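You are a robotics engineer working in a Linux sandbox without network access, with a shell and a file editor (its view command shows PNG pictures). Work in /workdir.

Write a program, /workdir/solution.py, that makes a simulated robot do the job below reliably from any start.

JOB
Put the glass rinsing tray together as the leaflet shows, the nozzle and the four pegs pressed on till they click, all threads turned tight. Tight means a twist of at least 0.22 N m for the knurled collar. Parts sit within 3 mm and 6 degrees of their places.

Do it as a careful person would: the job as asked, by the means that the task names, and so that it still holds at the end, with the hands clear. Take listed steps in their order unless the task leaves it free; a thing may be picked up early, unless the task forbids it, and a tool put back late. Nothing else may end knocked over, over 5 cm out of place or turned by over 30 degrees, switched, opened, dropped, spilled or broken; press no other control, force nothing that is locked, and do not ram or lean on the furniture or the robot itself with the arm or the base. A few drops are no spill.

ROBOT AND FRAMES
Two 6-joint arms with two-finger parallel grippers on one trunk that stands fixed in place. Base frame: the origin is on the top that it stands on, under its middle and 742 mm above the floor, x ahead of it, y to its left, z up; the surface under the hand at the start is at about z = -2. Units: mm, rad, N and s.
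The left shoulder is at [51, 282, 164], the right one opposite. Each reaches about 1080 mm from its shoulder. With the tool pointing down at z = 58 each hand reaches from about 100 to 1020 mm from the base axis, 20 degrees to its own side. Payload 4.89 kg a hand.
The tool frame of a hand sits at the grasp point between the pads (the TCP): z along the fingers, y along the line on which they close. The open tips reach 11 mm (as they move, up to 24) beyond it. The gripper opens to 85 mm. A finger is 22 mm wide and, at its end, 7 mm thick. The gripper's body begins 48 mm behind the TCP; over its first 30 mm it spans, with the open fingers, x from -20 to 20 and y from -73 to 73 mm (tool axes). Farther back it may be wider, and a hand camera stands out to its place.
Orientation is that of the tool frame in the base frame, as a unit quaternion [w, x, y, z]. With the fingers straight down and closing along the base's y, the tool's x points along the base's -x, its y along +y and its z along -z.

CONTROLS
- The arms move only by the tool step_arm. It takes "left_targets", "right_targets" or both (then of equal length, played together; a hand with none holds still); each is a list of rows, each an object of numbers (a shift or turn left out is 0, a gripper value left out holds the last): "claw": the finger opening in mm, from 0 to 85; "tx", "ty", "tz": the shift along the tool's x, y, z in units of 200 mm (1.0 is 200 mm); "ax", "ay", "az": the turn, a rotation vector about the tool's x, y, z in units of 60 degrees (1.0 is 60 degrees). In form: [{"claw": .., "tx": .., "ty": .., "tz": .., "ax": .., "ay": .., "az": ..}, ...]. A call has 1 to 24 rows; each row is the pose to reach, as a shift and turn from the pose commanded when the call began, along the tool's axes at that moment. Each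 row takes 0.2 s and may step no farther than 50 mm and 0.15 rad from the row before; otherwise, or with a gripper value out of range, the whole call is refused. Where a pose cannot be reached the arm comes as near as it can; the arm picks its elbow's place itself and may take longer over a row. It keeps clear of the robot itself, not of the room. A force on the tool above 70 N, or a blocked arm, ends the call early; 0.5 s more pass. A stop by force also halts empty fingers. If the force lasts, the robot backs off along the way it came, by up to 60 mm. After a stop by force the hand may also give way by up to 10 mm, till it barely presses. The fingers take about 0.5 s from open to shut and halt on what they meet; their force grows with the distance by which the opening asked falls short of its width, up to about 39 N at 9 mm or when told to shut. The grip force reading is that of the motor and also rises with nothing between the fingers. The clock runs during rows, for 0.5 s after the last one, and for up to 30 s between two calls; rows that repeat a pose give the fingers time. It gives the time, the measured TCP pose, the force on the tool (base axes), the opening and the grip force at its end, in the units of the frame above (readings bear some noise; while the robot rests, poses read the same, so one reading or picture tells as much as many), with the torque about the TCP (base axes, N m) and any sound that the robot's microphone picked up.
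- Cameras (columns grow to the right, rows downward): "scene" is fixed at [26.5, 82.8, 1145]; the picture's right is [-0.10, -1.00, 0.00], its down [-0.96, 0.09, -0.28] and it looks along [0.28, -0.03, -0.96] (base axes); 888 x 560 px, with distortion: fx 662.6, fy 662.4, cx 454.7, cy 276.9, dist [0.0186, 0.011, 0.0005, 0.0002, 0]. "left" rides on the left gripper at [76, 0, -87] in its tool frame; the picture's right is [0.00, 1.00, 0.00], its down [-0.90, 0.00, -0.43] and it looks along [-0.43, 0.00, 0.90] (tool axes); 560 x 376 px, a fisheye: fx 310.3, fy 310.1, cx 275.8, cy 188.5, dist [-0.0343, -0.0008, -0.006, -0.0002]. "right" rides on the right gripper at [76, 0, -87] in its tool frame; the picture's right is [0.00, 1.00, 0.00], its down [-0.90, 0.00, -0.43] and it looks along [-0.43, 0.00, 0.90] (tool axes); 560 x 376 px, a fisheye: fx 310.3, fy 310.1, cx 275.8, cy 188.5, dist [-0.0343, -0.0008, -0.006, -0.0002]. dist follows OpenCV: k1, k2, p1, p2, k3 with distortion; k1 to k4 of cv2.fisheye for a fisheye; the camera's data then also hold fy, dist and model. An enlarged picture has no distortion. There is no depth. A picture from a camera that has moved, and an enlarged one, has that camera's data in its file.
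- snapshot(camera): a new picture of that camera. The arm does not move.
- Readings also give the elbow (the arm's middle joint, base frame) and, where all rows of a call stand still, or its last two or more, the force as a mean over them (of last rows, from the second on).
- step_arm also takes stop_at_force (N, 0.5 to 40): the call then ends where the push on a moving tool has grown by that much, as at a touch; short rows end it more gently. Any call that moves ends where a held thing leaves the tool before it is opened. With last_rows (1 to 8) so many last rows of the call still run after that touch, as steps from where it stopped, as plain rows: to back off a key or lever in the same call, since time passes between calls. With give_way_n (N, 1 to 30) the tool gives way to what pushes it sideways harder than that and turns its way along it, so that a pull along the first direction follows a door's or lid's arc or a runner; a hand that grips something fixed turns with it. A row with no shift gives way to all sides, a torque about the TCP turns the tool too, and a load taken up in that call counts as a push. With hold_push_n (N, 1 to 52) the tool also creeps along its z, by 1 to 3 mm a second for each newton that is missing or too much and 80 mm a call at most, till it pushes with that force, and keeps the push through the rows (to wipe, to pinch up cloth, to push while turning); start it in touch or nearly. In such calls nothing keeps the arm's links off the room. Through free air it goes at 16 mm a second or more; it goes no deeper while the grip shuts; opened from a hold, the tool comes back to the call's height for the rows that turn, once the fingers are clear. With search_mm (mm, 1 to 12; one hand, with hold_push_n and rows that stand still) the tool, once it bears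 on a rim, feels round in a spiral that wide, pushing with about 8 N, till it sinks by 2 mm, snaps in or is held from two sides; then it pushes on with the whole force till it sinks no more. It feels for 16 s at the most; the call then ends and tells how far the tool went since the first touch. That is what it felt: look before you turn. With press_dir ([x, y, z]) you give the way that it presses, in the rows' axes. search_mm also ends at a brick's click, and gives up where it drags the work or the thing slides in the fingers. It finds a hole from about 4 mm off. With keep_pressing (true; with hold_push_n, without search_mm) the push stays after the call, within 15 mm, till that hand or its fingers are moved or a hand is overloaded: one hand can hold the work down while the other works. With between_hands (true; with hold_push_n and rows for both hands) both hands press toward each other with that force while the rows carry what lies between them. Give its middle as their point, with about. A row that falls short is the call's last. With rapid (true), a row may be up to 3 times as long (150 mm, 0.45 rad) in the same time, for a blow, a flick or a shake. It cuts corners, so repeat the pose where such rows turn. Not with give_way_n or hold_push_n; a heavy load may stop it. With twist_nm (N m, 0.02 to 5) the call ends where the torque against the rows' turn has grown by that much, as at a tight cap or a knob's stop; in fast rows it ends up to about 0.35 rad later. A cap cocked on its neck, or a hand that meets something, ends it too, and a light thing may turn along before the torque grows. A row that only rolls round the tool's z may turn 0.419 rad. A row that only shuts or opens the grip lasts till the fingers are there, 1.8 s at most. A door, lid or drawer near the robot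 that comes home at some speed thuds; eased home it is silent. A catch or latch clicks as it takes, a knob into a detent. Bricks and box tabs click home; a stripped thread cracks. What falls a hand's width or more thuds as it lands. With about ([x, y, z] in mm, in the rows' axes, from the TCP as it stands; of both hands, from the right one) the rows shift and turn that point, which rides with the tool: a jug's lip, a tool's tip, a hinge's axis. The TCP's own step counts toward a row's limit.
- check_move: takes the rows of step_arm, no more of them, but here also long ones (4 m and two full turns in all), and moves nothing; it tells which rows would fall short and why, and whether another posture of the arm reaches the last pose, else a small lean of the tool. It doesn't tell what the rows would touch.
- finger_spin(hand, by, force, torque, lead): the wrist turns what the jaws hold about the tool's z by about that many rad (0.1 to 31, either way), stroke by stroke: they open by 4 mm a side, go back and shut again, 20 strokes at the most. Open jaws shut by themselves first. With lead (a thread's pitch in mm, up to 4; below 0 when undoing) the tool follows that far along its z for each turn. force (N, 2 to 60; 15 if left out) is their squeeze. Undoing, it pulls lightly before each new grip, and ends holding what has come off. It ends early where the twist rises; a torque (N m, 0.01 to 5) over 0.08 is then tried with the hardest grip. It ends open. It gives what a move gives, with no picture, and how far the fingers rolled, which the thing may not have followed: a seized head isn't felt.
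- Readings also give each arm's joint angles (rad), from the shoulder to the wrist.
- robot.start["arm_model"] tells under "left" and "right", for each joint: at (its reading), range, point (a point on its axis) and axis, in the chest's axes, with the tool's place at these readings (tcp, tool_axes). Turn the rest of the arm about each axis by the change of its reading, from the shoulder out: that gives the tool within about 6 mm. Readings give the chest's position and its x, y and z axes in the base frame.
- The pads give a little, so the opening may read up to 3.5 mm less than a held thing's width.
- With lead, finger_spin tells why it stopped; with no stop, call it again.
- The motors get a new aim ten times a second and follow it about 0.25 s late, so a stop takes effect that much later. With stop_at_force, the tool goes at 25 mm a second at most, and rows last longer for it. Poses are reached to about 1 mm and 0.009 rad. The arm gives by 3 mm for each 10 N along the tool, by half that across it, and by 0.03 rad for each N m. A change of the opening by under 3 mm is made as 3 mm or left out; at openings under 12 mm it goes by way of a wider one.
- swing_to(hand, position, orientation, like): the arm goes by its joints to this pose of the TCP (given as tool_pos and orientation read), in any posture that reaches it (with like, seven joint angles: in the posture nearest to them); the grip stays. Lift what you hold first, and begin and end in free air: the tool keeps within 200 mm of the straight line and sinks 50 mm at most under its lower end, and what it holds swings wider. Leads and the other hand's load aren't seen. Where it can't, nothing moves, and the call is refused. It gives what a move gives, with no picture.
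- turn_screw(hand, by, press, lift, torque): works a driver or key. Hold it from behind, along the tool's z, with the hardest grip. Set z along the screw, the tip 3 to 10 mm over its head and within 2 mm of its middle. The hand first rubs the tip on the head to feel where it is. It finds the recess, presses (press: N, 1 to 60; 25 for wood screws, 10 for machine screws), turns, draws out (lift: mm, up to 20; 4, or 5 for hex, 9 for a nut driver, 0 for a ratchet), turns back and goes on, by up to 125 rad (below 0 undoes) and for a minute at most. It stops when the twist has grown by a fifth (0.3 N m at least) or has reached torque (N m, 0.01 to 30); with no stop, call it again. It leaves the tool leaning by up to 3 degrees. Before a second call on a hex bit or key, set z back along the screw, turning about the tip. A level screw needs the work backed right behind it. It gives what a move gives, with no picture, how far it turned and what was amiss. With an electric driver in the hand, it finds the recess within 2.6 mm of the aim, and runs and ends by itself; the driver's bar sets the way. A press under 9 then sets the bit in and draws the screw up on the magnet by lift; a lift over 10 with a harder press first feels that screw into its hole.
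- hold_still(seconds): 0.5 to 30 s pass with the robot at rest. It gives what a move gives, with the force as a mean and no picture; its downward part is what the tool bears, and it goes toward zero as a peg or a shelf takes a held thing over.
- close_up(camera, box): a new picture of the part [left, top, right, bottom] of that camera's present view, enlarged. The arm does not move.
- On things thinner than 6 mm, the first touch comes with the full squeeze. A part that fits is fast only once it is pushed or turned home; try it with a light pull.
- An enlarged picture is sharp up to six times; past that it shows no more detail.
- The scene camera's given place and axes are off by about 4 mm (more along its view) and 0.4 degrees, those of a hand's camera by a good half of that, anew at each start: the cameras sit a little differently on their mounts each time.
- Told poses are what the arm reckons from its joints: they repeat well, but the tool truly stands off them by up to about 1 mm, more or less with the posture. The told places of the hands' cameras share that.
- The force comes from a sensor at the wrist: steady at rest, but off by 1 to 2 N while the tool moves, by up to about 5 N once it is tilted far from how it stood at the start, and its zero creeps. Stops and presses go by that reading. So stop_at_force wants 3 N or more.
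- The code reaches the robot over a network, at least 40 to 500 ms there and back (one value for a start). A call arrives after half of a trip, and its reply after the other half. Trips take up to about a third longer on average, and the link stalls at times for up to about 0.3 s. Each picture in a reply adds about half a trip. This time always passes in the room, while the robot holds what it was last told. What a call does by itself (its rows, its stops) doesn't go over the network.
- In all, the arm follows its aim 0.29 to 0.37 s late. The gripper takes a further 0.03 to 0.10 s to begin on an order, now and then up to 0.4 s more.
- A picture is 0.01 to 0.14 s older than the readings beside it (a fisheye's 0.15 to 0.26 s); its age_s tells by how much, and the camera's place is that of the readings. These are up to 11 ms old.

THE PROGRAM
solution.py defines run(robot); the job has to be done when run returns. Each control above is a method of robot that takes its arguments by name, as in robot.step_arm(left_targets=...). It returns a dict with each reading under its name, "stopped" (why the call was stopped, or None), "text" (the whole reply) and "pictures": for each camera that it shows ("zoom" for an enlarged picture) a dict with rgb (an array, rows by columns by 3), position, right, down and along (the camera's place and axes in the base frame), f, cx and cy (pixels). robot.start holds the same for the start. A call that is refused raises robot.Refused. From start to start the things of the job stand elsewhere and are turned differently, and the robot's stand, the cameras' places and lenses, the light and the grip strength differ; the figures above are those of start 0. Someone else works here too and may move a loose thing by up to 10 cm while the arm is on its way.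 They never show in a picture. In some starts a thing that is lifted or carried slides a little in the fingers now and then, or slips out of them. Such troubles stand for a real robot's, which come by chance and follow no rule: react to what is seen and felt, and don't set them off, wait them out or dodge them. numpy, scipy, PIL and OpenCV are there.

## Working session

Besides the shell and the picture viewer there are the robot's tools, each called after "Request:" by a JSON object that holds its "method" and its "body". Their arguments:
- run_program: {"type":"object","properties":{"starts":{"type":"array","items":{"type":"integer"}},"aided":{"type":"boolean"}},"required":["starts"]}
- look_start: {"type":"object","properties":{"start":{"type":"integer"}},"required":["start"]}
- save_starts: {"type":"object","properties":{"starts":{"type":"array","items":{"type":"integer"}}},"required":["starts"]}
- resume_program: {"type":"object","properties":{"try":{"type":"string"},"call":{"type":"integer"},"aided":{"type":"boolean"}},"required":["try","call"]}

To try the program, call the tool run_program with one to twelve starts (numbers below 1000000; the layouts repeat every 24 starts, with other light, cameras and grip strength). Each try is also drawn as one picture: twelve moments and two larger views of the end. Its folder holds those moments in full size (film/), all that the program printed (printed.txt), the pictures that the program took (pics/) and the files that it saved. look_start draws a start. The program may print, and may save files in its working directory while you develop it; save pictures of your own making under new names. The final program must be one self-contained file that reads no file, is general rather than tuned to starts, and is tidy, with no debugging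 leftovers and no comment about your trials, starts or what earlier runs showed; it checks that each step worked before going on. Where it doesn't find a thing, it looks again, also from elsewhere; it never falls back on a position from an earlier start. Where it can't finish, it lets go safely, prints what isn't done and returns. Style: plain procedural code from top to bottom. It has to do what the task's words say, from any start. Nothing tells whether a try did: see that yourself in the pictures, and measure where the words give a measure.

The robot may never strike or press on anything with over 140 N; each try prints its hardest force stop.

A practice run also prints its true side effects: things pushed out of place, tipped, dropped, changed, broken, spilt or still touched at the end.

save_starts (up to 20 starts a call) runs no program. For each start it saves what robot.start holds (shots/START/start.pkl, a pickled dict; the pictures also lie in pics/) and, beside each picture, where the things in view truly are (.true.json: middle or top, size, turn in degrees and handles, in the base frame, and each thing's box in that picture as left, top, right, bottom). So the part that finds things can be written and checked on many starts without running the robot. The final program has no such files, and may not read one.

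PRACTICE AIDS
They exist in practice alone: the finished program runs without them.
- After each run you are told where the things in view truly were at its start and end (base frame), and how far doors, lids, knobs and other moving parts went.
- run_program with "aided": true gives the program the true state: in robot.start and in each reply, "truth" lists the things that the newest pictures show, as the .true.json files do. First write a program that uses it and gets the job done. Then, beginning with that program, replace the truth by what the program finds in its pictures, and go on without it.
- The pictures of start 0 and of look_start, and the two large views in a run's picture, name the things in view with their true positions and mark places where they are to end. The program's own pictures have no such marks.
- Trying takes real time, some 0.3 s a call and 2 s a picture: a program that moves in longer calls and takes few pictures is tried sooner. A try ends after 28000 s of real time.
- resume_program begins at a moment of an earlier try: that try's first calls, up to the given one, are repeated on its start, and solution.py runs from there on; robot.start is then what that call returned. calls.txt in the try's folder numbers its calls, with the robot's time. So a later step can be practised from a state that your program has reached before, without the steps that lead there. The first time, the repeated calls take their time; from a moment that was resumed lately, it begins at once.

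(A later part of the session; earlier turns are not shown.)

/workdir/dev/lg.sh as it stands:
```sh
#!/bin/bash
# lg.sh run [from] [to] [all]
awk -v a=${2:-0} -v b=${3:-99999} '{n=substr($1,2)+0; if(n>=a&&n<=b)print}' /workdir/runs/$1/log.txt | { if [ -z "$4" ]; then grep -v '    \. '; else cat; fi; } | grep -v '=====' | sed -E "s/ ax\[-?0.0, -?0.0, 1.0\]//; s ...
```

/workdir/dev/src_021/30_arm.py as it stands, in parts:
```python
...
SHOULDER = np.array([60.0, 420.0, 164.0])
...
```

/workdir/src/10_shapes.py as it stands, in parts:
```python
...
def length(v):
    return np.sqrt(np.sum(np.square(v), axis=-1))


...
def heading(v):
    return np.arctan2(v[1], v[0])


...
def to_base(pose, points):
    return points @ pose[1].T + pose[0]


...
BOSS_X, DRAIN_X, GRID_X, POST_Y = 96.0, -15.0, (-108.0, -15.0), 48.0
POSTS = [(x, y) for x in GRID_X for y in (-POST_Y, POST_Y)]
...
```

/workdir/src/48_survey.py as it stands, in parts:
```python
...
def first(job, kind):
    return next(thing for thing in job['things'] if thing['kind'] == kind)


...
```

```bash
cd /workdir && cat src/10_shapes.py; cat dev/load.py
```

```text
"""Assembles the glass rinsing tray: stem, strainer, seal, collar, star, nozzle, two grids, four pegs.

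Lengths are in mm. A pose is a pair (position, axes); a thing's origin is the middle of its foot, z along its axis.
"""
from itertools import combinations, product

import cv2
import numpy as np
from scipy.optimize import least_squares
from scipy.sparse.csgraph import dijkstra
from scipy.spatial.transform import Rotation

X, Y, Z = np.eye(3)
RANDOM = np.random.default_rng(0)


# ---------------------------------------------------------------- geometry

def turn(vector):
    return Rotation.from_rotvec(vector).as_matrix()


def turn_of(axes):
    return Rotation.from_matrix(axes).as_rotvec()


def length(v):
    return np.sqrt(np.sum(np.square(v), axis=-1))


def unit(v):
    return v / np.maximum(length(v), 1e-9)[..., None]


def heading(v):
    return np.arctan2(v[1], v[0])


def upright(x, y, z, yaw=0.0):
    return np.array([x, y, z], float), turn(Z * yaw)


def tilt_of(pose):
    return np.degrees(np.arccos(np.clip(pose[1][2, 2], -1, 1)))


def is_upright(pose):
    return tilt_of(pose) < 40


def compose(a, b):
    return a[0] + a[1] @ b[0], a[1] @ b[1]


def invert(a):
    return -a[1].T @ a[0], a[1].T


def shifted(pose, shift):
    return pose[0] + shift, pose[1]


def to_base(pose, points):
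    return points @ pose[1].T + pose[0]


def to_local(pose, points):
    return (points - pose[0]) @ pose[1]


# ---------------------------------------------------------------- shapes of the things

def block(x, y, z0, z1, half_x=0.0, half_y=0.0, radius=0.0):
    """An upright box whose outline is widened by radius; with no halves it is a cylinder."""
    return [x, y, (z0 + z1) / 2, half_x, half_y, (z1 - z0) / 2, radius]


def block_distance(points, blocks):
    """Signed distance of each point from the nearest of the blocks."""
    d = np.abs(points[..., None, :] - blocks[:, :3]) - blocks[:, 3:6]
    dx, dy, dz = d[..., 0], d[..., 1], d[..., 2]
    flat = np.hypot(np.maximum(dx, 0), np.maximum(dy, 0)) + np.minimum(np.maximum(dx, dy), 0) - blocks[:, 6]
    return (np.hypot(np.maximum(flat, 0), np.maximum(dz, 0)) + np.minimum(np.maximum(flat, dz), 0)).min(-1)


def gap_to_obstacles(balls, obstacles, far=40.0):
    """The least gap for each row of balls (x, y, z, radius), far at the most. An obstacle is (pose, blocks)."""
    gaps = np.full(balls.shape[:2], float(far))
    for pose, blocks in obstacles:
        local = to_local(pose, balls[..., :3])
        extent = blocks[:, 3:6] + blocks[:, 6:] * [1, 1, 0]
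        outside = np.maximum((blocks[:, :3] - extent).min(0) - local, local - (blocks[:, :3] + extent).max(0))
        near = outside.max(-1) - balls[..., 3] < far
        if near.any():
            gaps[near] = np.minimum(gaps[near], block_distance(local[near], blocks) - balls[near][:, 3])
    return gaps.min(1)


def ring(z, radius, x=0.0, y=0.0, count=36):
    """Points of a level circle, each with its tangent."""
    a = np.linspace(0, 2 * np.pi, count, endpoint=False)
    return np.stack([x + radius * np.cos(a), y + radius * np.sin(a), z + 0 * a, -np.sin(a), np.cos(a), 0 * a], 1)


def line(a, b, count):
    a, b = np.array(a, float), np.array(b, float)
    return np.hstack([np.linspace(a, b, count), np.tile(unit(b - a), (count, 1))])


def rectangle(z, half_x, half_y, corner, count):
    x, y = half_x - corner, half_y - corner
    return np.vstack([line((-x, s * half_y, z), (x, s * half_y, z), count) for s in (-1, 1)]
                     + [line((s * half_x, -y, z), (s * half_x, y, z), count) for s in (-1, 1)])


def flank(z0, r0, z1, r1, count, x=0.0, y=0.0):
    """Sections (x, y, z, radius, slope) of a turned surface, whose outline depends on the view."""
    return np.linspace([x, y, z0, r0, (r1 - r0) / (z1 - z0)], [x, y, z1, r1, (r1 - r0) / (z1 - z0)], count)


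def shape(blocks, edges, flanks=()):
    """Blocks stand for a thing's bulk, edges and flanks for its look."""
    corners = np.unique(np.vstack([ring(z + c * half_z, radius, x + a * half_x, y + b * half_y, 16)[:, :3]
                                   for x, y, z, half_x, half_y, half_z, radius in blocks
                                   for a, b, c in product((-1, 1), repeat=3)]), axis=0)
    height, radius = corners[:, 2].max(), length(corners[:, :2]).max()
    return dict(blocks=np.array(blocks, float), edges=np.vstack(edges), flanks=np.vstack([np.zeros((0, 5)), *flanks]),
                corners=corners, height=height, radius=radius, size=np.hypot(radius, height / 2))


BOSS_X, DRAIN_X, GRID_X, POST_Y = 96.0, -15.0, (-108.0, -15.0), 48.0
POSTS = [(x, y) for x in GRID_X for y in (-POST_Y, POST_Y)]
GRID_HOLES = [(11.0 * i, 11.0 * j) for i in (-3, -2, -1, 1, 2, 3) for j in range(-6, 7) if abs(i) > 1 or abs(j) < 4]

SHAPES = {
    'pan': shape(
        [block(0, 0, -12, 12, 160, 80), block(BOSS_X, 0, 0, 32, radius=15), block(DRAIN_X, 0, 0, 16, radius=20)]
        + [block(0, y, 0, 38, 160, 1.5) for y in (-78.5, 78.5)] + [block(x, 0, 0, 38, 1.5, 80) for x in (-158.5, 158.5)]
        + [block(x, y, 0, 55, radius=4) for x, y in POSTS],
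        [ring(34, 14.5, BOSS_X), ring(34, 8, BOSS_X), ring(18, 17, DRAIN_X, count=48), rectangle(38.3, 158, 78, 12, 20)]
        + [ring(55, 1.5, x, y, 12) for x, y in POSTS],
        [flank(42, 4, 50, 4, 5, x, y) for x, y in POSTS]),
    'stem': shape(
        [block(0, 0, 0, 48, radius=6), block(0, 0, 0, 73, radius=4)],
        [ring(73, 2, count=16), ring(49, 5, count=16), ring(48, 6, count=16), ring(0.4, 5.4, count=16)],
        [flank(3, 6, 47, 6, 18), flank(51, 4, 69, 4, 10)]),
    'holder': shape([block(0, 0, 0, 22, 25, 25)], [rectangle(22, 24.7, 24.7, 2, 12)]),
    'strainer': shape(
        [block(0, 0, 0, 8, radius=15), block(0, 0, 0, 21, radius=6)],
        [ring(8, 15, count=48), ring(8, 6, count=20), ring(20, 6, count=20), ring(21, 5, count=20)],
        [flank(10, 6, 19, 6, 5)]),
    'seal': shape(
        [block(0, 0, 0, 8.3, radius=13)],
        [ring(0.6, 13), ring(8.2, 13), ring(8, 6.7), ring(0.3, 6.7)], [flank(2, 13, 7, 13, 3)]),
    'collar': shape(
        [block(0, 0, 0, 19, radius=21), block(0, 0, 0, 25, radius=20)],
        [ring(25, 19.8, count=72), ring(25, 6.7), ring(19.2, 20.2, count=24), ring(0.4, 20.6, count=48), ring(0, 17.1, count=48)],
        [flank(3, 20.7, 17, 20.7, 4)]),
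    'star': shape(
        [block(0, 0, 0, 9, radius=48), block(0, 0, 0, 14, radius=12)],
        [ring(9, 47.3, count=48), ring(9, 41.7, count=48), ring(14, 11.4), ring(14, 4.4, count=24)]),
    'nozzle': shape(
        [block(0, 0, 0, 17, radius=9), block(0, 0, 0, 21, radius=6.5)],
        [ring(21, 6.5), ring(21, 0.7, count=6), ring(0.3, 9), ring(17, 9), ring(0, 5.8)],
        [flank(2, 9, 16, 9, 7)]),
    'grid': shape(
        [block(0, 0, 0, 28, 44, 74), block(0, 0, 0, 46, 3, 18)],
        [rectangle(28, 44, 74, 3, 16), ring(28, 5, 0, -POST_Y, 24), ring(28, 5, 0, POST_Y, 24)]
        + [ring(28, 2.6, x, y, 6) for x, y in GRID_HOLES]),
    'peg': shape(
        [block(0, 0, 0, 17, radius=12), block(0, 0, 0, 42, radius=9.4), block(0, 0, 0, 65, radius=8),
         block(0, 0, 0, 71, radius=5.5)],
        [ring(0.6, 12), ring(16.4, 12), ring(69, 5.5, count=20)],
        [flank(2, 12, 15, 12, 8), flank(19, 10.4, 62, 7.9, 22), flank(65, 7.3, 68, 5.9, 3)]),
}


def middle_of(kind, pose):
    return to_base(pose, Z * SHAPES[kind]['height'] / 2)


def lowest_of(kind, up):
    """How far the thing's lowest point lies above its origin, given the way up in its own frame."""
    return (SHAPES[kind]['corners'] @ up).min()


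def resting(kind, x, y, z, yaw, tilt):
    """The pose of a thing that rests with its middle over the point, its axis tilted by so many degrees toward yaw."""
    axes = turn(Z * yaw) @ turn(Y * np.radians(tilt))
    return np.r_[(x, y) - axes[:2, 2] * SHAPES[kind]['height'] / 2, z - lowest_of(kind, axes[2])], axes

import glob,sys,pickle,json
sys.path.insert(0,'/workdir/dev')
for _f in sorted(glob.glob('/workdir/src/[0-8]*.py')):
    exec(compile(open(_f).read(),_f,'exec'))
def draw(view,sc=1,g=0.6):
    im=(255*(view['rgb'][:,:,::-1]/255.)**g).astype(np.uint8)
    im=cv2.resize(im,None,fx=sc,fy=sc,interpolation=cv2.INTER_CUBIC)
    if 'last' in view:
        px,n,o,f,_=view['last']
        for p,a,b in zip(px,o,f):
            cv2.circle(im,tuple((((p+.5)*sc-.5)*16).astype(int).tolist()),20,(0,255,0) if b and abs(a)<1 else ((0,255,255) if b else (255,0,255)),-1,cv2.LINE_AA,4)
    return im
def tile(ims,cols):
    h=max(i.shape[0] for i in ims); w=max(i.shape[1] for i in ims)
    M=np.zeros((-(-len(ims)//cols)*h,cols*w,3),np.uint8)
    for k,i in enumerate(ims):
        r,c=divmod(k,cols); M[r*h:r*h+i.shape[0],c*w:c*w+i.shape[1]]=i
    return M
class Lazy(dict):
    def __missing__(s,k):
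        r=s['rgb'];s.update(field=edge_field(r),smooth=cv2.GaussianBlur(r.astype(np.float32),(0,0),0.8),tints=tints(r))
        return dict.__getitem__(s,k) if k in s else {}[k]
def views(run):
    out=[];f=open(run+'/views.pkl','rb')
    while True:
        try:v=pickle.load(f)
        except EOFError:break
        v['rgb']=cv2.imdecode(v['rgb'],1);out.append(dict(v,layers={}))
    return out
def log(*a): 
    if VERBOSE: print(' '.join(_fmt(x) for x in a))
VERBOSE=False
NAMES={'rinser pan':'pan','drain strainer':'strainer','valve stem':'stem','red seal':'seal','black rinser star':'star','drip grid':'grid','knurled collar':'collar','spray nozzle':'nozzle','blue glass peg':'peg','stem holder':'holder','leaflet':'leaflet'}
def truths(V):
    out={}
    for v in V:
        for t in v['truth'] or []:
            out[(t['name'],tuple(np.round(np.array(t['centre'])/6)))]=t
    res=[]
    for t in out.values():
        if not any(r['name']==t['name'] and length(np.array(r['centre'])-t['centre'])<8 for r in res): res.append(t)
    return res
def survey_run(s): return glob.glob(f'/workdir/runs/00[89]_start{s}')[0]
def true_pose(t,flip=False):
    k=NAMES[t['name']]
    if k=='peg':
        a=np.radians(t['yaw']+(90 if flip else -90));R=turn(Z*a)@turn(Y*np.radians(t['tilt']))
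        return np.array(t['centre'])-35.5*R[:,2],R
    return upright(*t['centre'][:2],t['foot_top_z'][0],np.radians(t['yaw']))
```

```bash
cd /workdir && cat src/60_plan.py src/80_setup.py; cat dev/plan_test.py
```

```text
# ---------------------------------------------------------------- planning how a part is taken and brought

# A grip is the width between the pads, and the heights on the part between which they lie. A second one is a makeshift.
GRIPS = {'stem': [(12, 26, 48)], 'strainer': [(12, 10.5, 21), (30, 1.5, 8)], 'seal': [(26, 1.5, 8)], 'collar': [(42, 7, 25)],
         'star': [(24, 8.3, 14)], 'nozzle': [(18, 2.5, 17)], 'grid': [(6, 31, 46), (36, 31, 46)],
         'peg': [(24, 2.5, 17), (17, 45, 62)]}
# The angles in degrees between the hand and the axis of a part that stands or lies, and how awkward each is.
LEANS = {0: 0, 15: 1.5, -15: 2.5, 30: 3, -30: 4, 45: 4.5}
SIDE_LEANS = {-42: 0, -34: 0.5, -50: 1, 56: 1.5, 66: 2, -66: 2.5, 94: 4, -94: 4, 80: 4.5, -80: 4.5, 110: 5, -110: 5,
              125: 6, -125: 6, 136: 7, -140: 7}
YAWS = np.radians(np.arange(0, 360, 15))
PLAY, TIGHT_PLAY = 18.0, 7.0
APPROACH = 55.0
RISE = 100.0
LOFT = 10.0


def grasp_on(kind, grip, lean, tilt, walled):
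    """The tool's pose in the part's frame that puts most of the pads on it; None if that is too little.

    The finger tips keep off what the part rests on with this tilt, off what it will stand on and, if walled, off its far side.
    """
    width, low, high = grip
    axes, side = hand_axes(0, np.radians(lean)), np.copysign(1, lean) * X
    up = np.sin(np.radians(tilt)) * side + np.cos(np.radians(tilt)) * Z
    floors = [(Z, low)] * (abs(lean) < 70) + [(up, lowest_of(kind, up) + 2)] * (tilt > 0) + [(side, 2 - width / 2)] * walled
    tips = low * Z + np.mgrid[-20:20:0.5, 0:1, -10:30:0.5].reshape(3, -1).T
    for normal, height in floors:
        tips = tips[tips @ normal - 11 * abs(axes[:, 0] @ normal) > height - 0.1]
    touched = (np.outer(np.linspace(low, high, 12), Z) - tips[:, None]) @ axes
    cover = np.clip(np.minimum(11 - np.abs(touched[..., 0]), -touched[..., 2]), 0, 8)
    if cover.max(initial=0) < 2:
        return None
    tip = tips[np.argmax(cover.mean(1) - 0.01 * length(tips - Z * (low + high) / 2))]
    return tip - tip_reach(width) * axes[:, 2], axes


def endwise_grasps(kind, up, lean, aside):
    """The tool's poses that take a lying part by its two ends, for when it has rolled against something."""
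    height = SHAPES[kind]['height']
    outward, across, _ = turn(Z * (heading(up) + lean)).T
    room = min(0, height * up[2]) - lowest_of(kind, up) - 2.5 + aside * across @ up - 11 * abs(across @ up)
    position = Z * height / 2 + aside * across + (tip_reach(height) - min(room, 10)) * outward
    return [(position, np.stack([-way * across, way * Z, -outward], 1)) for way in (-1, 1) if room > 2.5]


def grasp_families(kind, pose):
    """The ways to grip a part as it rests, as (cost, width, grasps); those grasps differ only by the part's symmetry."""
    tilt, families = 0 if is_upright(pose) else float(tilt_of(pose)), []
    for (rank, grip), (lean, cost) in product(enumerate(GRIPS[kind]), (SIDE_LEANS if tilt else LEANS).items()):
        yaws = YAWS[6 - 6 * rank::12] if kind == 'grid' else YAWS
        if 0 < tilt < 150:
            yaws = [heading(pose[1][2]) + np.pi * (lean < 0)]
        for walled, extra in [(True, 0)] if tilt else [(False, 0), (True, 8)]:
            grasp = grasp_on(kind, grip, lean, tilt, walled)
            families.append((5 * rank + cost + extra, grip[0], [compose(upright(0, 0, 0, yaw), grasp) for yaw in yaws if grasp]))
    if 0 < tilt < 150:
        families += [(9 + 2 * abs(lean) + abs(aside) / 4, SHAPES[kind]['height'], endwise_grasps(kind, pose[1][2], lean, aside))
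                     for lean, aside in product((0, -0.45, 0.45), (0, -5, 5, -8.5, 8.5))]
    return [(cost, width, grasps) for cost, width, grasps in families
            if grasps and gap_to_obstacles(hand_balls(width + 3)[None], [(invert(grasps[0]), SHAPES[kind]['blocks'])]) > -1.5]


def tool_at(place, grasp):
    """The tool's pose with the part at the place; one that is laid on its side is rolled so that the hand is above it."""
    roll = heading(-place[1][2]) - heading(grasp[1][:, 2]) if tilt_of(place) > 10 else 0
    return compose(compose(place, upright(0, 0, 0, roll)), grasp)


def backed_off(pose, distance):
    return shifted(pose, -distance * pose[1][:, 2])


def released(width):
    return min(width + 12, WIDE_OPEN)


def effort(hand, poses, opening, obstacles, other_joints, rise):
    """For each pose of the tool, how hard it is to reach and to leave again upward; infinite where it can't be done."""
    in_tool = hand_balls(opening)
    joints = inverse(hand, poses)
    room = np.where(clearance(hand, joints, in_tool, obstacles, other_joints) > 0, 100.0, -1.0)
    ways = [[shifted(pose, Z * up) for pose in poses] for up in (14, 35, 0.7 * rise, rise)]
    for way in ways + [[backed_off(pose, APPROACH) for pose in poses]]:
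        free = room > 0
        room[free] = np.minimum(room[free], clearance(hand, inverse(hand, way)[free], in_tool, obstacles, other_joints))
    return np.where(room > 0.5, 20 / np.clip(room, 1.5, 14) + 0.15 * np.abs(joints[:, 5])
                    + 0.3 * np.abs(joints[:, 4] - np.pi / 2) + 0.5 * np.abs(joints[:, 2] - 2.0), np.inf)


def plan_transfer(job, thing, places):
    """The easiest way to bring a part to one of the places; its cost is infinite if there is none."""
    kind, pose, variety = thing['kind'], thing['pose'], max(job['failures'] - 1, 0)
    obstacles, options = obstacles_of(job, [thing]), []
    lifted = load_balls(kind, shifted(pose, Z * RISE))[None]
    for (cost, width, grasps), (play, extra) in product(grasp_families(kind, pose), ((PLAY, 0), (TIGHT_PLAY, 5))):
        opening = min(width + play, WIDE_OPEN)
        balls = hand_balls(opening)
        fitting = gap_to_obstacles(np.array([moved_balls(compose(pose, grasp), balls) for grasp in grasps]), obstacles) > 0
        options += [(cost + extra + 0.7 * rank + variety * RANDOM.random(), hand, other, width, opening,
                     [grasp for grasp, fits in zip(grasps, fitting) if fits])
                    for (rank, other), hand in product(enumerate(PARKS), SIDE)
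                    if places and fitting.any() and gap_between(lifted, forward(OTHER[hand], other)[2][:, 3:]) > 0]
    plan = dict(cost=np.inf)
    for cost, hand, other, width, opening, grasps in sorted(options, key=lambda option: option[0]):
        if cost + 2.8 > plan['cost']:
            break
        taking = effort(hand, [compose(pose, grasp) for grasp in grasps], opening, obstacles, other, 70)
        taking += variety * RANDOM.random(len(grasps))
        grasp, cost = grasps[taking.argmin()], cost + taking.min()
        if cost < plan['cost']:
            total = cost + effort(hand, [tool_at(place, grasp) for place in places], released(width), obstacles, other, RISE)
            if total.min() < plan['cost']:
                plan = dict(cost=total.min(), hand=hand, other=other, grasp=grasp, width=width, opening=opening,
                            place=places[total.argmin()], thing=thing)
    log('plan', kind, *list(plan.values())[:6])  #D
    return plan


def handy_places(job, thing, tilt):
    """Places just over the table near the part where, with this tilt, it is easy to take."""
    kind, middle, obstacles = thing['kind'], middle_of(thing['kind'], thing['pose']), obstacles_of(job, [thing])
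    spots = np.array([(x, y, job['table'] + LOFT, SHAPES[kind]['size'])
                      for x, y in product(range(150, 600, 40), range(-560, 561, 40))
                      if cv2.pointPolygonTest(job['table_corners'], (x, y), True) > 90
                      and length(SHOULDER[:2] - (x, abs(y))) > 220])
    spots = spots[gap_to_obstacles(spots[:, None], obstacles[1:]) > 20, :3]
    places = [resting(kind, *spot, yaw, tilt) for spot in spots[np.argsort(length(spots - middle))] for yaw in YAWS[::2]]
    _, width, grasps = grasp_families(kind, resting(kind, 0, 0, 0, 0, tilt))[0]
    poses = [compose(place, grasps[0]) for place in places]
    costs = np.min([effort(hand, poses, width + PLAY + 16, obstacles, PARKS[0], RISE) for hand in SIDE], 0) if places else []
    return [places[i] for i in np.argsort(costs + np.linspace(0, 1.5, len(costs)))[:120] if np.isfinite(costs[i])]


def plan_detour(job, things):
    """The easiest way to lay one of the parts where it is better to take; one that is meant to stand is turned toward that."""
    kind, tilt = things[0]['kind'], tilt_of(things[0]['pose'])
    nearest = min(TILTS[kind], key=lambda rest: abs(rest - tilt))
    for goal in dict.fromkeys([nearest if TILTS[kind][0] else max(nearest - 90, 0), nearest]):
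        plan = min((plan_transfer(job, thing, handy_places(job, thing, goal)) for thing in things), key=lambda plan: plan['cost'])
        if np.isfinite(plan['cost']):
            break
    return dict(plan, seat=None)


def new_job(robot):
    things = [dict(kind=kind, pose=None, hand=None, hold=None, width=None, base=None, seat=None, fast=False) for kind in KINDS]
    unknown_room = [level(90), wall_at(620, 0, 0.14), wall_at(620, 0, -0.14),
                    (upright(890, 0, 0), np.array([block(0, 0, 0, 275, 500, 460)]))]
    job = dict(robot=robot, now=robot.start, things=things, table=-5.0, table_spread=3.0, room=unknown_room,
               lenses=robot.start['pictures'], clicked=False, failures=0, known=False, lost_at=np.array([350.0, 0, 0]),
               camera_error={hand: np.zeros(6) for hand in SIDE}, told_mounts={hand: [] for hand in SIDE})
    first(job, 'stem').update(base='holder', seat=IN_HOLDER)
    return job


def get_to_know(job):
    """Finds the room and all things, and calibrates both hand cameras."""
    for hand in SIDE:
        pose = tool_pose(job, hand)
        move(job, hand, shifted(pose, Z * max(340 - pose[0][2], 1)))
    views = survey(job, 0)
    job['table_tint'] = {hand: table_tint([view for view in views if view['hand'] == hand]) for hand in SIDE}
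    measure_room(job, views)
    for thing in job['things']:
        set_pose(job, thing, None)
    adopt(job, scan(job, views, False))
    if first(job, 'pan')['pose'] is None:
        raise RuntimeError('the pan was not found')
    job.update(table=np.mean([calibrate(job, hand) for hand in ('right', 'left')]), table_spread=0.0)
    for view in views:
        view['pose'] = corrected(view['told'], job['camera_error'][view['hand']])
    for thing in job['things'][1:]:
        set_pose(job, thing, None)
    adopt(job, scan(job, views, False))
    job['known'] = True
    log_state(job, 'known')  #D
exec(open('/workdir/dev/load.py').read())
exec(open('/workdir/src/90_run.py').read())
import time
from multiprocessing import Pool
cv2.setNumThreads(1)
def make_job(s):
    import os
    f=f'/workdir/dev/cache/job{s}.pkl'
    job=pickle.load(open(f,'rb'))
    for t in job['things']: t.update(fast=False)
    job['failures']=0
    return job
def lose(*a): pass
def d(pl): return '%s%.0f/%.0f/%.0f'%(pl['hand'][0],[tuple(q) for q in PARKS].index(tuple(pl['other'])),np.degrees(np.arctan2(pl['grasp'][1][2,0],-pl['grasp'][1][2,2])),pl['cost'])+'*'*int(pl['width']!=GRIPS[pl['thing']['kind']][0][0])
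def pp(h,a,b,*sc): return plan_path(h,a,b,12,sc) or plan_path(h,a,b,3,sc)
def paths(job,pl):
    h,t=pl['hand'],pl['thing'];w=pl['width'];g=compose(t['pose'],pl['grasp'])
    J=inverse(h,[backed_off(g,APPROACH),shifted(g,50*Z),shifted(tool_at(pl['place'],pl['grasp']),Z*(50 if pl['seat'] is None else FITS[t['kind']][0]+25-pl['seat'][0][2]))])
    o=''
    if pp(OTHER[h],PARKS[0],pl['other'],hand_balls(85),obstacles_of(job,floor=40),PARKS[0]) is None:o+='!P'
    if pp(h,PARKS[0],J[0],hand_balls(pl['opening']),obstacles_of(job,floor=40),pl['other']) is None:o+='!A'
    if pp(h,J[1],J[2],np.vstack([hand_balls(w),load_balls(t['kind'],invert(pl['grasp']))]),obstacles_of(job,[t],floor=40),pl['other']) is None:o+='!B'
    return o
def one(s):
    job=make_job(s);t0=time.time()
    out='%d'%(s%24)
    for k,*spot in STEPS:
        try:
            for i in range(3):
                pl=plan_step(job,k,spot);t=pl['thing'];p=paths(job,pl)
                if pl['seat'] is not None: break
                out+=' [%s%s]'%(d(pl),p);t['pose']=shifted(pl['place'],-LOFT*Z)
            if pl['cost']>5.5 or p or i: out+=' %s:'%k[:3]+d(pl)+p
        except RuntimeError:
            t=next(t for t in job['things'] if t['kind']==k and t['base']!='pan');out+=' %s:NONE%s'%(k,np.round(middle_of(k,t['pose'])[:2]))
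        t.update(base='pan',seat=upright(*spot));set_pose(job,first(job,'pan'),first(job,'pan')['pose'])
    return out+' %.0fs'%(time.time()-t0)
if __name__=='__main__':
    for r in Pool(2).map(one,[int(a)%24+24 for a in sys.argv[1:]] or range(24,48)): print(r)
```

```bash
cd /workdir && cat > /tmp/d.py <<'E'
exec(open('/workdir/dev/load.py').read())
for s in range(24,48):
    job=pickle.load(open(f'/workdir/dev/cache/job{s}.pkl','rb'))
    pan=first(job,'pan')['pose']
    P=to_base(pan,np.array([(x,y,0) for x,y in POSTS]+[(BOSS_X,0,0)]))
    d=[length(SHOULDER[:2]-(p[0],abs(p[1]))) for p in P]
    print(s%24,np.round(pan[0]),round(np.degrees(heading(pan[1][:,0]))),np.round(d))
E
OMP_NUM_THREADS=1 python3 /tmp/d.py; grep -l -i -E 'leant|blocked' runs/*/log.txt; grep -h -i -E 'leant|blocked' runs/0[12]*/log.txt | cut -c1-250; ls -d runs/*start{13,37,61,85}
```

```text
0 [234.  72.  -5.] 100 [461. 404. 419. 393. 298.]
1 [ 236. -137.   -2.] 165 [420. 339. 384. 293. 320.]
2 [247. -14.  -6.] -85 [355. 393. 439. 475. 367.]
3 [306.  73.  -6.] -97 [315. 393. 383. 449. 462.]
4 [315. -88.  -1.] 87 [371. 304. 436. 381. 487.]
5 [258.  47.  -7.] -15 [399. 316. 449. 377. 493.]
6 [248.  79.   0.] 173 [429. 495. 361. 437. 342.]
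7 [244. -10.  -6.] -110 [358. 435. 425. 470. 354.]
8 [281. -68.  -2.] -2 [328. 421. 367. 452. 471.]
9 [255.  20.  -4.] -168 [440. 518. 403. 453. 432.]
10 [233.   7.  -3.] -36 [393. 331. 418. 411. 447.]
11 [281. -82.  -9.] -1 [312. 404. 356. 438. 463.]
12 [258.  60.  -8.] -161 [399. 486. 367. 461. 406.]
13 [159. 183.  -9.] 1 [286. 190. 298. 207. 306.]
14 [289. -97.  -9.] -87 [448. 488. 380. 438. 326.]
15 [193. 140.  -5.] 0 [328. 233. 348. 260. 362.]
16 [250.  59.  -1.] -171 [413. 495. 368. 458. 388.]
17 [219. -33.  -7.] -79 [368. 385. 407. 459. 343.]
18 [261. 147.  -7.] 78 [449. 391. 385. 316. 285.]
19 [275. -41.  -9.] -94 [391. 448. 432. 471. 351.]
20 [169. -68.  -1.] -87 [386. 407. 370. 401. 280.]
21 [256.  44.  -4.] -85 [306. 354. 393. 432. 421.]
22 [257.   5.  -2.] -65 [354. 354. 444. 447. 414.]
23 [271. -96.  -3.] -88 [439. 480. 375. 428. 313.]
runs/022_start74/log.txt
runs/022_start77/log.txt
runs/024_start85/log.txt
runs/024_start90/log.txt
[943 v185 1522s]    ! None | the left forearm leant on something, up to 6 N
[758 v147 1219s]    ! None | the left forearm leant on something, up to 54 N ; hardest press of base, trunk or arm so far: 52 N
[759 v147 1222s]    ! None | the left forearm leant on something, up to 52 N ; hardest press of base, trunk or arm so far: 52 N
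[760 v147 1225s]    ! None | the left forearm leant on something, up to 15 N ; hardest press of base, trunk or arm so far: 52 N
[584 v102 1059s]    ! stopped in row 9 (left hand): the arm was blocked (upper arm on something outside); the commanded pose is now the measured one | the left upper arm leant on something, up to 44 N
[584 v102 1059s] TROUBLE peg the arm stopped on its way: stopped in row 9 (left hand): the arm was blocked (upper arm on something outside); the commanded pose is now the measured one
[585 v102 1067s]    ! None | the left upper arm leant on something, up to 30 N
[620 v112 1131s]    ! stopped in row 20 (left hand): the arm was blocked (forearm on something outside); the commanded pose is now the measured one | the left forearm leant on something, up to 78 N ; hardest press of base, trunk or arm so far: 77 N
runs/009_start37
runs/020_start61
runs/021_start61
runs/023_start85
runs/024_start85ls: cannot access 'runs/*start13': No such file or directory
```

View /workdir/runs/024_start85/film/11_1247s.png

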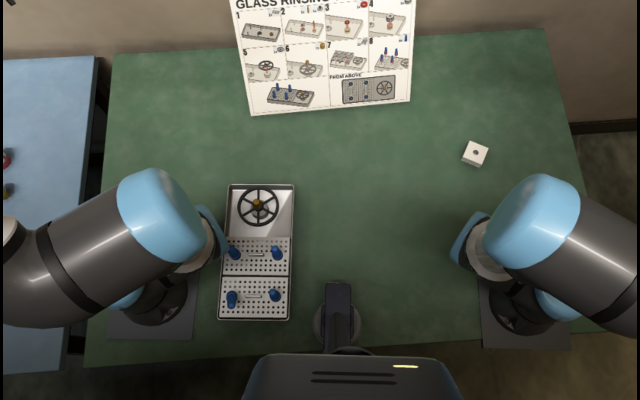

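```bash
cd /workdir && W=200 dev/lg.sh 024_start90 612 626 a; echo; W=200 dev/lg.sh 022_start77 754 762 a; echo; W=200 dev/lg.sh 022_start74 939 945 a; grep -E '^ *(619|620|621)\b' runs/024_start90/calls.txt | cut -c1-300; cat runs/024_start90/printed.txt
```

```text
[612 v112] confirm peg [266.03 -262.42 3.89] ax[-0.967 0.243 -0.075] yaw-14.1 0.8 moved [-2.2 0.05 -0.0] ERR [-1.3 0.2 1.2] tilt 94 yaw -104.0
[613 v112] . left 1 [213.3 -249.7 52.9] F [-0.5 0.9 0.1] w 42.5 0.0
[614 v112] . left 9 g8 [240.0 -256.0 18.4] F [-0.1 0.5 -0.6] w 42.5 0.1
[615 v112] . left 3 [240.0 -256.1 18.4] F [-0.1 0.0 0.2] w 24.1 43.2
[616 v112] . left 5 [240.1 -255.6 68.7] F [-0.1 1.0 -0.7] w 24.1 42.9
[617 v112] . left 20 [193.2 -264.3 80.5] F [-1.8 -1.4 1.0] w 24.1 42.9
[618 v112] . left 3 [190.0 -248.8 72.6] F [-0.6 -1.9 1.3] w 24.1 42.9
[619 v112] . left 1 [190.2 -248.5 65.5] F [-0.9 -2.2 1.9] w 24.1 43.0
[620 v112] . left 20 g5 [187.3 -251.2 47.0] F [-1.0 -2.4 0.9] w 24.1 43.4
[620 v112] ! stopped in row 20 left hand: the arm was blocked forearm on something outside | the left forearm leant on something up to 78 N ; hardest press of base trunk or arm so far: 77 N
[621 v112] . left 3 [187.2 -251.2 47.1] F [-1.2 -2.5 0.9] w 25.5 0.0
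[621 v112] ! None | hardest press of base trunk or arm so far: 77 N
[622 v112] ! None | hardest press of base trunk or arm so far: 77 N
[623 v112] . left 3 [187.2 -251.2 47.0] F [-1.0 -2.5 0.9] w 35.7 0.1
[623 v112] ! None | hardest press of base trunk or arm so far: 77 N
[624 v112] . left 7 [187.3 -251.0 146.5] F [-1.7 -1.2 1.4] w 35.7 0.0
[624 v112] ! None | hardest press of base trunk or arm so far: 77 N
[625 v112] . left 20 [582.7 236.4 481.9] F [-1.1 -0.2 -0.6] w 35.7 0.1
[625 v112] ! None | hardest press of base trunk or arm so far: 77 N
[626 v112] . left 10 [326.8 439.7 645.4] F [-1.3 -1.1 -0.1] w 35.7 0.0
[626 v112] ! None | hardest press of base trunk or arm so far: 77 N

[754 v146] . left 15 [465.9 -263.1 55.1] F [1.9 1.5 -0.1] w 41.9 0.1
[756 v147] confirm peg [530.23 -294.23 8.54] ax[-0.894 0.442 -0.075] yaw-26.3 0.85 moved [-0.29 0.36 0.0] ERR [-0.5 0.5 0.9] tilt 94 yaw 64.0
[757 v147] . left 1 [472.8 -265.5 48.8] F [2.0 1.7 -0.2] w 41.9 0.1
[758 v147] . left 9 g8 [504.0 -283.7 29.1] F [1.4 1.8 -0.4] w 41.9 0.1
[758 v147] ! None | the left forearm leant on something up to 54 N ; hardest press of base trunk or arm so far: 52 N
[759 v147] . left 3 [504.8 -282.9 29.9] F [1.7 0.1 9.9] w 20.5 41.2
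[759 v147] ! None | the left forearm leant on something up to 52 N ; hardest press of base trunk or arm so far: 52 N
[760 v147] . left 5 [504.4 -281.6 70.4] F [1.8 1.7 -0.5] w 20.5 40.3
[760 v147] ! None | the left forearm leant on something up to 15 N ; hardest press of base trunk or arm so far: 52 N
[760 v147] TROUBLE peg the peg has slipped
[761 v147] . left 13 g20 [504.5 -281.6 130.5] F [1.6 1.7 -0.8] w 20.5 40.9
[761 v147] ! None | hardest press of base trunk or arm so far: 52 N
[762 v147] . left 20 [484.0 -313.4 108.3] F [2.1 1.2 -0.3] w 20.5 41.0
[762 v147] ! None | hardest press of base trunk or arm so far: 52 N

[939 v184] . left 6 [389.5 -205.1 56.2] F [0.8 -0.1 -1.5] w 42.3 0.1
[941 v185] confirm peg [390.18 -276.32 10.97] ax[-0.013 0.997 -0.075] yaw-89.2 0.8 moved [-0.38 0.48 0.0] ERR [0.7 0.1 0.3] tilt 94 yaw -179.0
[942 v185] . left 1 [389.4 -211.6 50.9] F [0.1 0.8 -1.7] w 42.3 0.1
[943 v185] . left 10 g8 [389.8 -247.4 23.2] F [0.3 -0.2 -1.2] w 42.3 0.0
[943 v185] ! None | the left forearm leant on something up to 6 N
[944 v185] . left 3 [389.8 -247.4 23.1] F [0.4 -0.1 -0.6] w 24.1 39.6
[945 v185] . left 5 [389.7 -247.7 73.6] F [-0.1 0.0 -2.3] w 24.1 39.9
619 1078.6 s step_arm
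620 1084.3 s step_arm
621 1085.7 s step_arm
The tray is put together.
```

```bash
cd /workdir && cat src/48_survey.py src/45_find.py
```

```text
# ---------------------------------------------------------------- keeping track of the things
# A thing has a kind and a pose (None while it is missing). A carried one has a hand and a hold, its pose in the
# tool's frame; one that is built in has a seat, its pose in the pan's frame.

KINDS = ['pan', 'holder', 'stem', 'strainer', 'seal', 'collar', 'star', 'nozzle'] + ['grid'] * 2 + ['peg'] * 4
TILES = [(530, 540), (330, 560), (150, 590), (230, 400), (330, 330), (540, 330), (520, 110), (330, 130), (240, 0),
         (130, 130), (90, 230)]
# The tilts in degrees at which things come to rest, the usual one first, and the heights at which a fallen part is sought.
TILTS = {**dict.fromkeys(SHAPES, (0,)), 'peg': (94.3, 0), 'stem': (90, 0), 'strainer': (0, 125, 90), 'seal': (0, 90),
         'collar': (0, 90, 180), 'nozzle': (0, 90, 180)}
HEIGHTS = (0, 4, 12, 21, 31, 41, 52, 64, 78)
IN_HOLDER = upright(0, 0, 6)
LIKE_ENOUGH = 0.5


def first(job, kind):
    return next(thing for thing in job['things'] if thing['kind'] == kind)


def set_pose(job, thing, pose):
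    """Notes where a thing is, and with it what stands in it."""
    thing['pose'] = pose
    for part in job['things']:
        if part['seat'] is not None and part['base'] == thing['kind']:
            part['pose'] = None if pose is None else compose(pose, part['seat'])


def lose(job, thing, point):
    """Notes that a thing is no longer where it was thought to be, and where to look for it first."""
    thing.update(hand=None, base=None, seat=None, fast=False)
    set_pose(job, thing, None)
    job['lost_at'] = point


def missing(job):
    return [thing for thing in job['things'] if thing['pose'] is None and thing['seat'] is None]


def rides_on(part, thing):
    return part['fast'] and part['base'] == thing['kind']


def screens_of(job, thing):
    """All else that may hide this thing from a camera."""
    return [(compose(tool_pose(job, other['hand']), other['hold']) if other['hand'] else other['pose'],
             SHAPES[other['kind']]['blocks']) for other in job['things']
            if other is not thing and other['pose'] is not None and not rides_on(other, thing)]


def is_new(job, view, kind, pose, askew):
    """Whether a sighting is over the table, not merely a known thing of the same look, nor where another one is."""
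    middle, eye = middle_of(kind, pose), view['pose'][0]
    if (cv2.pointPolygonTest(job['table_corners'], middle[:2].tolist(), True) < -15
            or gap_to_obstacles(np.c_[np.linspace(middle, eye, 30), np.zeros(30)][None], job['room'] + CAMERA_POST) < -5):
        return False
    sight = np.c_[middle + np.outer(np.arange(-90, 91, 3), unit(eye - middle)), np.zeros(61)][:, None]
    for other in job['things']:
        if other['pose'] is not None:
            gaps = gap_to_obstacles(sight, [(other['pose'], SHAPES[other['kind']]['blocks'])])
            alike = other['kind'] == kind or COLOURS[other['kind']] == COLOURS[kind] != 'plain'
            if alike and gaps.min() < 3 or not askew and gaps[30] < 4:
                return False
    return True


def can_rest(job, kind, pose, others):
    """Whether the others bear a thing with this pose, and it is sunk neither into them nor into the table."""
    corners = np.pad(to_base(pose, SHAPES[kind]['corners']), ((0, 0), (0, 1)))
    gap = gap_to_obstacles(load_balls(kind, pose)[None], others)
    may_overlap = tilt_of(pose) < 25 or COLOURS[kind] != 'plain'
    return gap < 10 and (gap > -5 or may_overlap) and gap_to_obstacles(corners[None], others + [level(job['table'])]) > -5


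def sightings(job, views, thing, fallen):
    """What may be the thing in these pictures of one place. A fallen part may rest in any way, also askew on others."""
    kind, others, found = thing['kind'], screens_of(job, thing), []
    for view, (tilt, height) in product(views, product(TILTS[kind], HEIGHTS) if fallen else [(TILTS[kind][0], 0)]):
        usual = (4, 2.4 / SHAPES[kind]['size']) if tilt % 180 else (2.5, 0)
        shift, spin = {'pan': (1.5, 0.02), 'grid': (1, 0.02), 'holder': (5, 0.12)}.get(kind, usual)
        askew, spreads = height > 0, [(shift, shift, job['table_spread'], 0, 0, spin)]
        if askew:
            spreads = [(3, 3, 4, 0.17, 0.17, 0.05 + spin), (1, 1, 2, 0.07, 0.07, 0.02)]
        for pose in guesses(job, view, kind, job['table'] + height, tilt):
            borne = not askew or gap_to_obstacles(load_balls(kind, pose)[None], others) < 10
            if borne and colour_share(job, views, kind, pose) > 0.1 and is_new(job, view, kind, pose, askew):
                pose, merit = likeness(job, views, kind, pose, spreads, others, least_colour=0.8 * askew)
                if not askew or can_rest(job, kind, pose, others):
                    merit -= 0.08 * askew + 0.08 * (tilt > 0 and COLOURS[kind] == 'plain')
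                    found.append(dict(merit=merit, view=view, kind=kind, pose=pose, askew=askew))
    return found


def adopt(job, found):
    """Gives each missing thing the best new sighting of its kind."""
    for seen in sorted(found, key=lambda seen: -seen['merit']):
        thing = next((thing for thing in missing(job) if thing['kind'] == seen['kind']), None)
        if thing and seen['merit'] > LIKE_ENOUGH and is_new(job, seen['view'], seen['kind'], seen['pose'], seen['askew']):
            set_pose(job, thing, seen['pose'])
            log_error(job, 'found', seen['kind'], seen['pose'], seen['merit'], seen['askew'])  #D


def scan(job, views, fallen):
    """The sightings of all that is missing, picture by picture."""
    sought, found = {thing['kind']: thing for thing in missing(job)}, []
    for view in views:
        for kind, thing in sought.items():
            found += sightings(job, [view], thing, fallen and kind in GRIPS)
        view['layers'].clear()
    return found


def survey(job, variety):
    """Pictures the whole table with both hand cameras."""
    views = []
    for hand, side in SIDE.items():
        make_room(job, hand)
        for x, y in TILES:
            views += look_from_above(job, hand, np.array([x, side * y, job['table']]), 180, variety)
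    return views


def nearest_first(point):
    return sorted(SIDE, key=lambda hand: -SIDE[hand] * point[1])


def examine(job, thing, seen):
    """Looks from three sides, as close as may be, at what may be a missing thing, to learn whether it is and how it rests."""
    kind, views = thing['kind'], [seen['view']]
    middle, size = middle_of(kind, seen['pose']), SHAPES[kind]['size']
    for hand in nearest_first(middle):
        make_room(job, hand)
        options = viewpoints(job, hand, middle, 210 + size, (0.15, 0.5))
        for distance in (270, 340, 420):
            if len(options) < 3:
                options += viewpoints(job, hand, middle, distance + size, SLANTS)
        if options:
            set_opening(job, hand, WIDE_OPEN)
            views = look_round(job, hand, middle, size + 50, 3, options)
            break
    found = [seen for seen in sightings(job, views, thing, kind in GRIPS)
             if length((middle_of(kind, seen['pose']) - middle)[:2]) < 50]
    log('examined', kind, middle, len(views), sorted({(round(tilt_of(s['pose']) / 30) * 30, s['askew']): round(s['merit'], 2) for s in sorted(found, key=lambda s: s['merit'])}.items(), key=lambda i: -i[1])[:4])  #D
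    adopt(job, found)


def note_stem_in_holder(job):
    """A stem that stands where the holder's hole is has fallen back into it."""
    stem, holder = first(job, 'stem'), first(job, 'holder')
    if tilt_of(stem['pose']) < 15 and length((stem['pose'][0] - holder['pose'][0])[:2]) < 6:
        stem.update(base='holder', seat=IN_HOLDER)
        set_pose(job, holder, holder['pose'])


def search(job, point):
    """Looks for what is missing: round the point from several sides, then all over the table."""
    near, far = nearest_first(point)
    for hand, variety in ((near, 0), (near, 6), (far, 0), (None, 3)):
        if hand:
            make_room(job, hand)
            set_opening(job, hand, WIDE_OPEN)
        views = look_from_above(job, hand, np.r_[point[:2], job['table']], 190, variety) if hand else survey(job, variety)
        tried = []
        for seen in sorted(scan(job, views, True), key=lambda seen: -seen['merit']):
            middle = middle_of(seen['kind'], seen['pose'])
            thing = next((thing for thing in missing(job) if thing['kind'] == seen['kind']), None)
            if thing and seen['merit'] > 0.3 and len(tried) < 1 + len(views) ** 0.5 and all(length((middle - other)[:2]) > 40 for other in tried):
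                tried.append(middle)
                examine(job, thing, seen)
        if not missing(job):
            return note_stem_in_holder(job)
    raise RuntimeError('the %s was not found' % missing(job)[0]['kind'])


def confirm(job, views, thing, *spreads):
    """Corrects a resting thing's pose by the pictures; tells whether it is there."""
    riders = [(part['kind'], part['seat']) for part in job['things'] if rides_on(part, thing)]
    pose, merit = likeness(job, views, thing['kind'], thing['pose'], spreads, screens_of(job, thing), riders, 0.85)
    log_error(job, 'confirm', thing['kind'], pose, merit, 'moved', pose[0] - thing['pose'][0])  #D
    if merit > LIKE_ENOUGH:
        set_pose(job, thing, pose)
    return merit > LIKE_ENOUGH


# ---------------------------------------------------------------- finding the room and the things in pictures

LEAFLET = np.array([block(0, 158, -170, 6, 214, 162)])
COLOURS = {**dict.fromkeys(SHAPES, 'plain'), 'peg': 'blue', 'seal': 'red', 'stem': 'brass', 'nozzle': 'brass'}
# The height and the radii of the circles by which a plain part is spotted while it stands upright.
CIRCLES = {'collar': (25, (6.7, 19.8)), 'strainer': (8, (15,)), 'star': (9, (41.7, 47.3))}
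PAINTED = {'pan': ring(12, 35, DRAIN_X), 'holder': ring(22, 19), 'stem': line((0, 0, 22), (0, 0, 68), 12),
           'strainer': ring(8, 8), 'seal': ring(8, 10), 'collar': ring(16, 12), 'star': ring(9, 44.5),
           'nozzle': ring(13, 7), 'grid': ring(28, 41), 'peg': line((0, 0, 5), (0, 0, 66), 12)}


def tints(rgb):
    """For each pixel, its red and its blue against its green."""
    logs = np.log(cv2.GaussianBlur(rgb.astype(np.float32), (0, 0), 1.2) + 4)
    return logs[..., ::2] - logs[..., 1:2]


def table_tint(views):
    every = np.concatenate([tints(view['rgb'])[::8, ::8].reshape(-1, 2) for view in views])
    greenness = -every @ [1.0, 0.6] - np.abs(every[:, 0] - every[:, 1] - 0.12)
    return np.median(every[greenness > np.quantile(greenness, 0.6)], 0)


def painted(job, view, colour):
    """Which pixels have the colour, judged against the table's green."""
    if colour not in view['layers']:
        red, blue = np.moveaxis(tints(view['rgb']) - job['table_tint'][view['hand']], 2, 0)
        green = (red + 0.3 * np.abs(blue) < 0.11) & (np.abs(blue) < 0.2)
        view['layers'].update(green=green, plain=~green & (red > 0) & (red < 0.5) & (np.abs(blue) < 0.45), blue=blue > 0.47,
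                              red=(red > 0.65) & (blue > -0.45), brass=(blue < -0.3) & (red > 0.17) & (red < 0.8))
    return view['layers'][colour].astype(np.uint8)


def wall_at(x, y, yaw):
    return upright(x, y, 0, yaw), np.array([block(500, 0, -100, 2000, 500, 3000)])


def measure_room(job, views):
    """Finds the table's outline, the wall along its far edge, and the leaflet that leans back in front of the wall."""
    cell = 4.0
    points = np.stack(np.meshgrid(np.arange(-100, 1000, cell), np.arange(-900, 900, cell), [job['table']]), -1)[:, :, 0]
    green = np.zeros(points.shape[:2], np.uint8)
    for view in views:
        green |= cv2.morphologyEx(sample(painted(job, view, 'green'), project(view, points)), cv2.MORPH_OPEN, np.ones((4, 4)))
    labels = cv2.connectedComponents(cv2.erode(green, np.ones((5, 5))))[1]
    patches = [i for i in np.unique(labels[length(points - [300, 0, 0]) < 350]) if i and np.sum(labels == i) > 100]
    if not patches:
        raise RuntimeError('the table was not seen')
    top = points[np.isin(labels, patches), :2]
    edges = []
    for yaw in np.radians(np.arange(-18, 19)):
        depths = top @ [np.cos(yaw), np.sin(yaw)]
        for depth in depths.max() - np.arange(0, 90, 3):
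            edges.append((np.sum(np.sign(depth - depths[np.abs(depths - depth) < 12])), (depth + 6) / np.cos(yaw), 0, yaw))
    wall = wall_at(*max(edges)[1:])

    patch = np.stack(np.meshgrid(*[np.arange(-65, 66) * cell] * 2, [0.0]), -1)[:, :, 0]
    allowed = (to_local(wall[0], points)[..., 0] < -140) & (points[..., 0] > 300)
    matches = []
    for yaw in np.radians(np.arange(-30, 31)):
        local = patch @ turn(Z * yaw)
        outside = np.maximum(-local[..., 0], np.abs(local[..., 1]) - 210)
        border = np.sign(outside) * (np.abs(outside) < 24) * (local[..., 0] < 80)
        merit = cv2.filter2D(green - np.float32(0.5), -1, border) * allowed
        matches.append((merit.max(), *points.reshape(-1, 3)[merit.argmax()], yaw - np.pi / 2))
    leaflet = compose(upright(*max(matches)[1:]), (np.zeros(3), turn(X * np.radians(57))))
    job['table_corners'], job['room'] = cv2.convexHull(top.astype(np.float32)), [wall, (leaflet, LEAFLET)]
    job['green'] = green  #D
    log('room', wall[0], leaflet)  #D


def ring_spots(view, z, radii, least, most=4):
    """Middles of the level circles with these radii that the picture shows at the height z, the clearest first."""
    corners = on_level(view, np.array([[0, 0], [0, 1], [1, 0], [1, 1], [.5, .5]]) * view['rgb'].shape[1::-1], z)
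    low, high = np.maximum(corners.min(0), corners[4] - 260), np.minimum(corners.max(0), corners[4] + 260)
    points = np.stack(np.meshgrid(np.arange(low[0], high[0]), np.arange(low[1], high[1]), [z]), -1)[:, :, 0]
    pixels = project(view, points)
    field = edge_field(sample(cv2.GaussianBlur(view['rgb'], (0, 0), 0.8), pixels)) * in_picture(view, pixels)[..., None]
    offsets = np.moveaxis(np.mgrid[:2 * int(max(radii)) + 5, :2 * int(max(radii)) + 5][::-1], 0, 2) - int(max(radii)) - 2
    bands = [np.exp(-(length(offsets) - radius) ** 2) for radius in radii]
    weight = sum(band / band.sum() for band in bands) / len(bands)
    merit = sum(cv2.filter2D(field[..., i], -1, weight * doubled(unit(offsets))[..., i], borderType=cv2.BORDER_CONSTANT)
                for i in (0, 1))
    peaks = (merit > least) & (merit == cv2.dilate(merit, np.ones((9, 9))))
    return points[peaks][np.argsort(-merit[peaks])[:most]]


def colour_spots(job, view, kind, z):
    """Middle and long direction, at the height z, of each patch of about this kind's colour and size that is no known thing."""
    mask = cv2.morphologyEx(painted(job, view, COLOURS[kind]), cv2.MORPH_CLOSE, np.ones((7, 7)))
    for thing in job['things']:
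        if thing['pose'] is not None and COLOURS[thing['kind']] == COLOURS[kind]:
            corners = project(view, to_base(thing['pose'], SHAPES[thing['kind']]['corners']))
            cv2.fillConvexPoly(mask, cv2.convexHull(np.clip(corners, -9000, 9000).astype(np.int32)), 0)
    labels = cv2.connectedComponents(cv2.morphologyEx(mask, cv2.MORPH_OPEN, np.ones((5, 5))))[1]
    area, spots = SHAPES[kind]['radius'] * (SHAPES[kind]['height'] + 1.5 * SHAPES[kind]['radius']), []
    for i in np.flatnonzero(np.bincount(labels.ravel())[1:] > 60) + 1:
        points = on_level(view, np.argwhere(labels == i)[:, ::-1], z)
        if 0.13 < len(points) * (length(points.mean(0) - view['pose'][0]) / view['f']) ** 2 / area < 3:
            spots.append((points.mean(0), heading(np.linalg.eigh(np.cov(points[:, :2].T))[1][:, 1])))
    return spots


def guesses(job, view, kind, z, tilt):
    """Rough poses of what may be a thing of this kind that rests at the height z with this tilt."""
    if kind == 'pan':
        return [shifted(upright(*boss[:2], z, heading(boss - drain)), -BOSS_X * unit((boss - drain) * [1, 1, 0]))
                for boss, drain in product(ring_spots(view, z + 34, (8, 14.5), 0.35), ring_spots(view, z + 18, (17,), 0.35))
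                if abs(length((boss - drain)[:2]) - BOSS_X + DRAIN_X) < 6]
    if kind == 'grid':
        return [upright(*(a + b)[:2] / 2, z, heading(a - b) + np.pi / 2)
                for a, b in combinations(ring_spots(view, z + 28, (5.2,), 0.5, 12), 2) if abs(length(a - b) - 2 * POST_Y) < 4]
    if kind == 'holder':
        return [upright(*spot[:2], z, yaw) for spot, _ in colour_spots(job, view, 'stem', z + 44) for yaw in np.arange(4) * np.pi / 8]
    if kind in CIRCLES and tilt == 0:
        return [upright(*spot[:2], z) for spot in ring_spots(view, z + CIRCLES[kind][0], CIRCLES[kind][1], 0.25)]
    middle = middle_of(kind, resting(kind, 0, 0, z, 0, tilt))
    turns = np.radians(np.arange(0, 360, 360 if tilt % 180 == 0 else 180 if kind in ('peg', 'stem') else 24))
    return [resting(kind, *spot[:2], z, yaw + more, tilt) for spot, yaw in colour_spots(job, view, kind, middle[2]) for more in turns]


def spoke_yaw(view, pose):
    """The star's pose, turned so that a spoke lies along its x."""
    circles = np.stack([ring(8, radius, count=180)[:, :3] for radius in (22, 28, 34)])
    shade = np.log(sample(view['rgb'], project(view, to_base(pose, circles)))[..., 1] + 8.0).mean(0)
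    return pose[0], pose[1] @ turn(Z * np.angle(-np.fft.fft(shade)[6].conj()) / 6)


def colour_share(job, views, kind, pose):
    points = to_base(pose, PAINTED[kind][None, :, :3])
    return np.median([sample(painted(job, view, COLOURS[kind]), project(view, points)).mean() for view in views])


def likeness(job, views, kind, pose, spreads, screens, riders=(), least_colour=0.0):
    """Fits the thing to the pictures; gives its pose and how well its edges and its colour agree, from 0 to 1."""
    for spread in spreads:
        pose, share = fit(views, kind, pose, spread, screens, riders)
    if len(views) > 1 and share > 0.25:
        share = np.median([fit([view], kind, pose, (0.5, 0.5, 0.5, 0, 0, 0), screens, riders)[1] for view in views])
    colour = np.clip(1.5 * colour_share(job, views, kind, pose), least_colour, 1)
    return spoke_yaw(views[0], pose) if kind == 'star' else pose, share * colour
```

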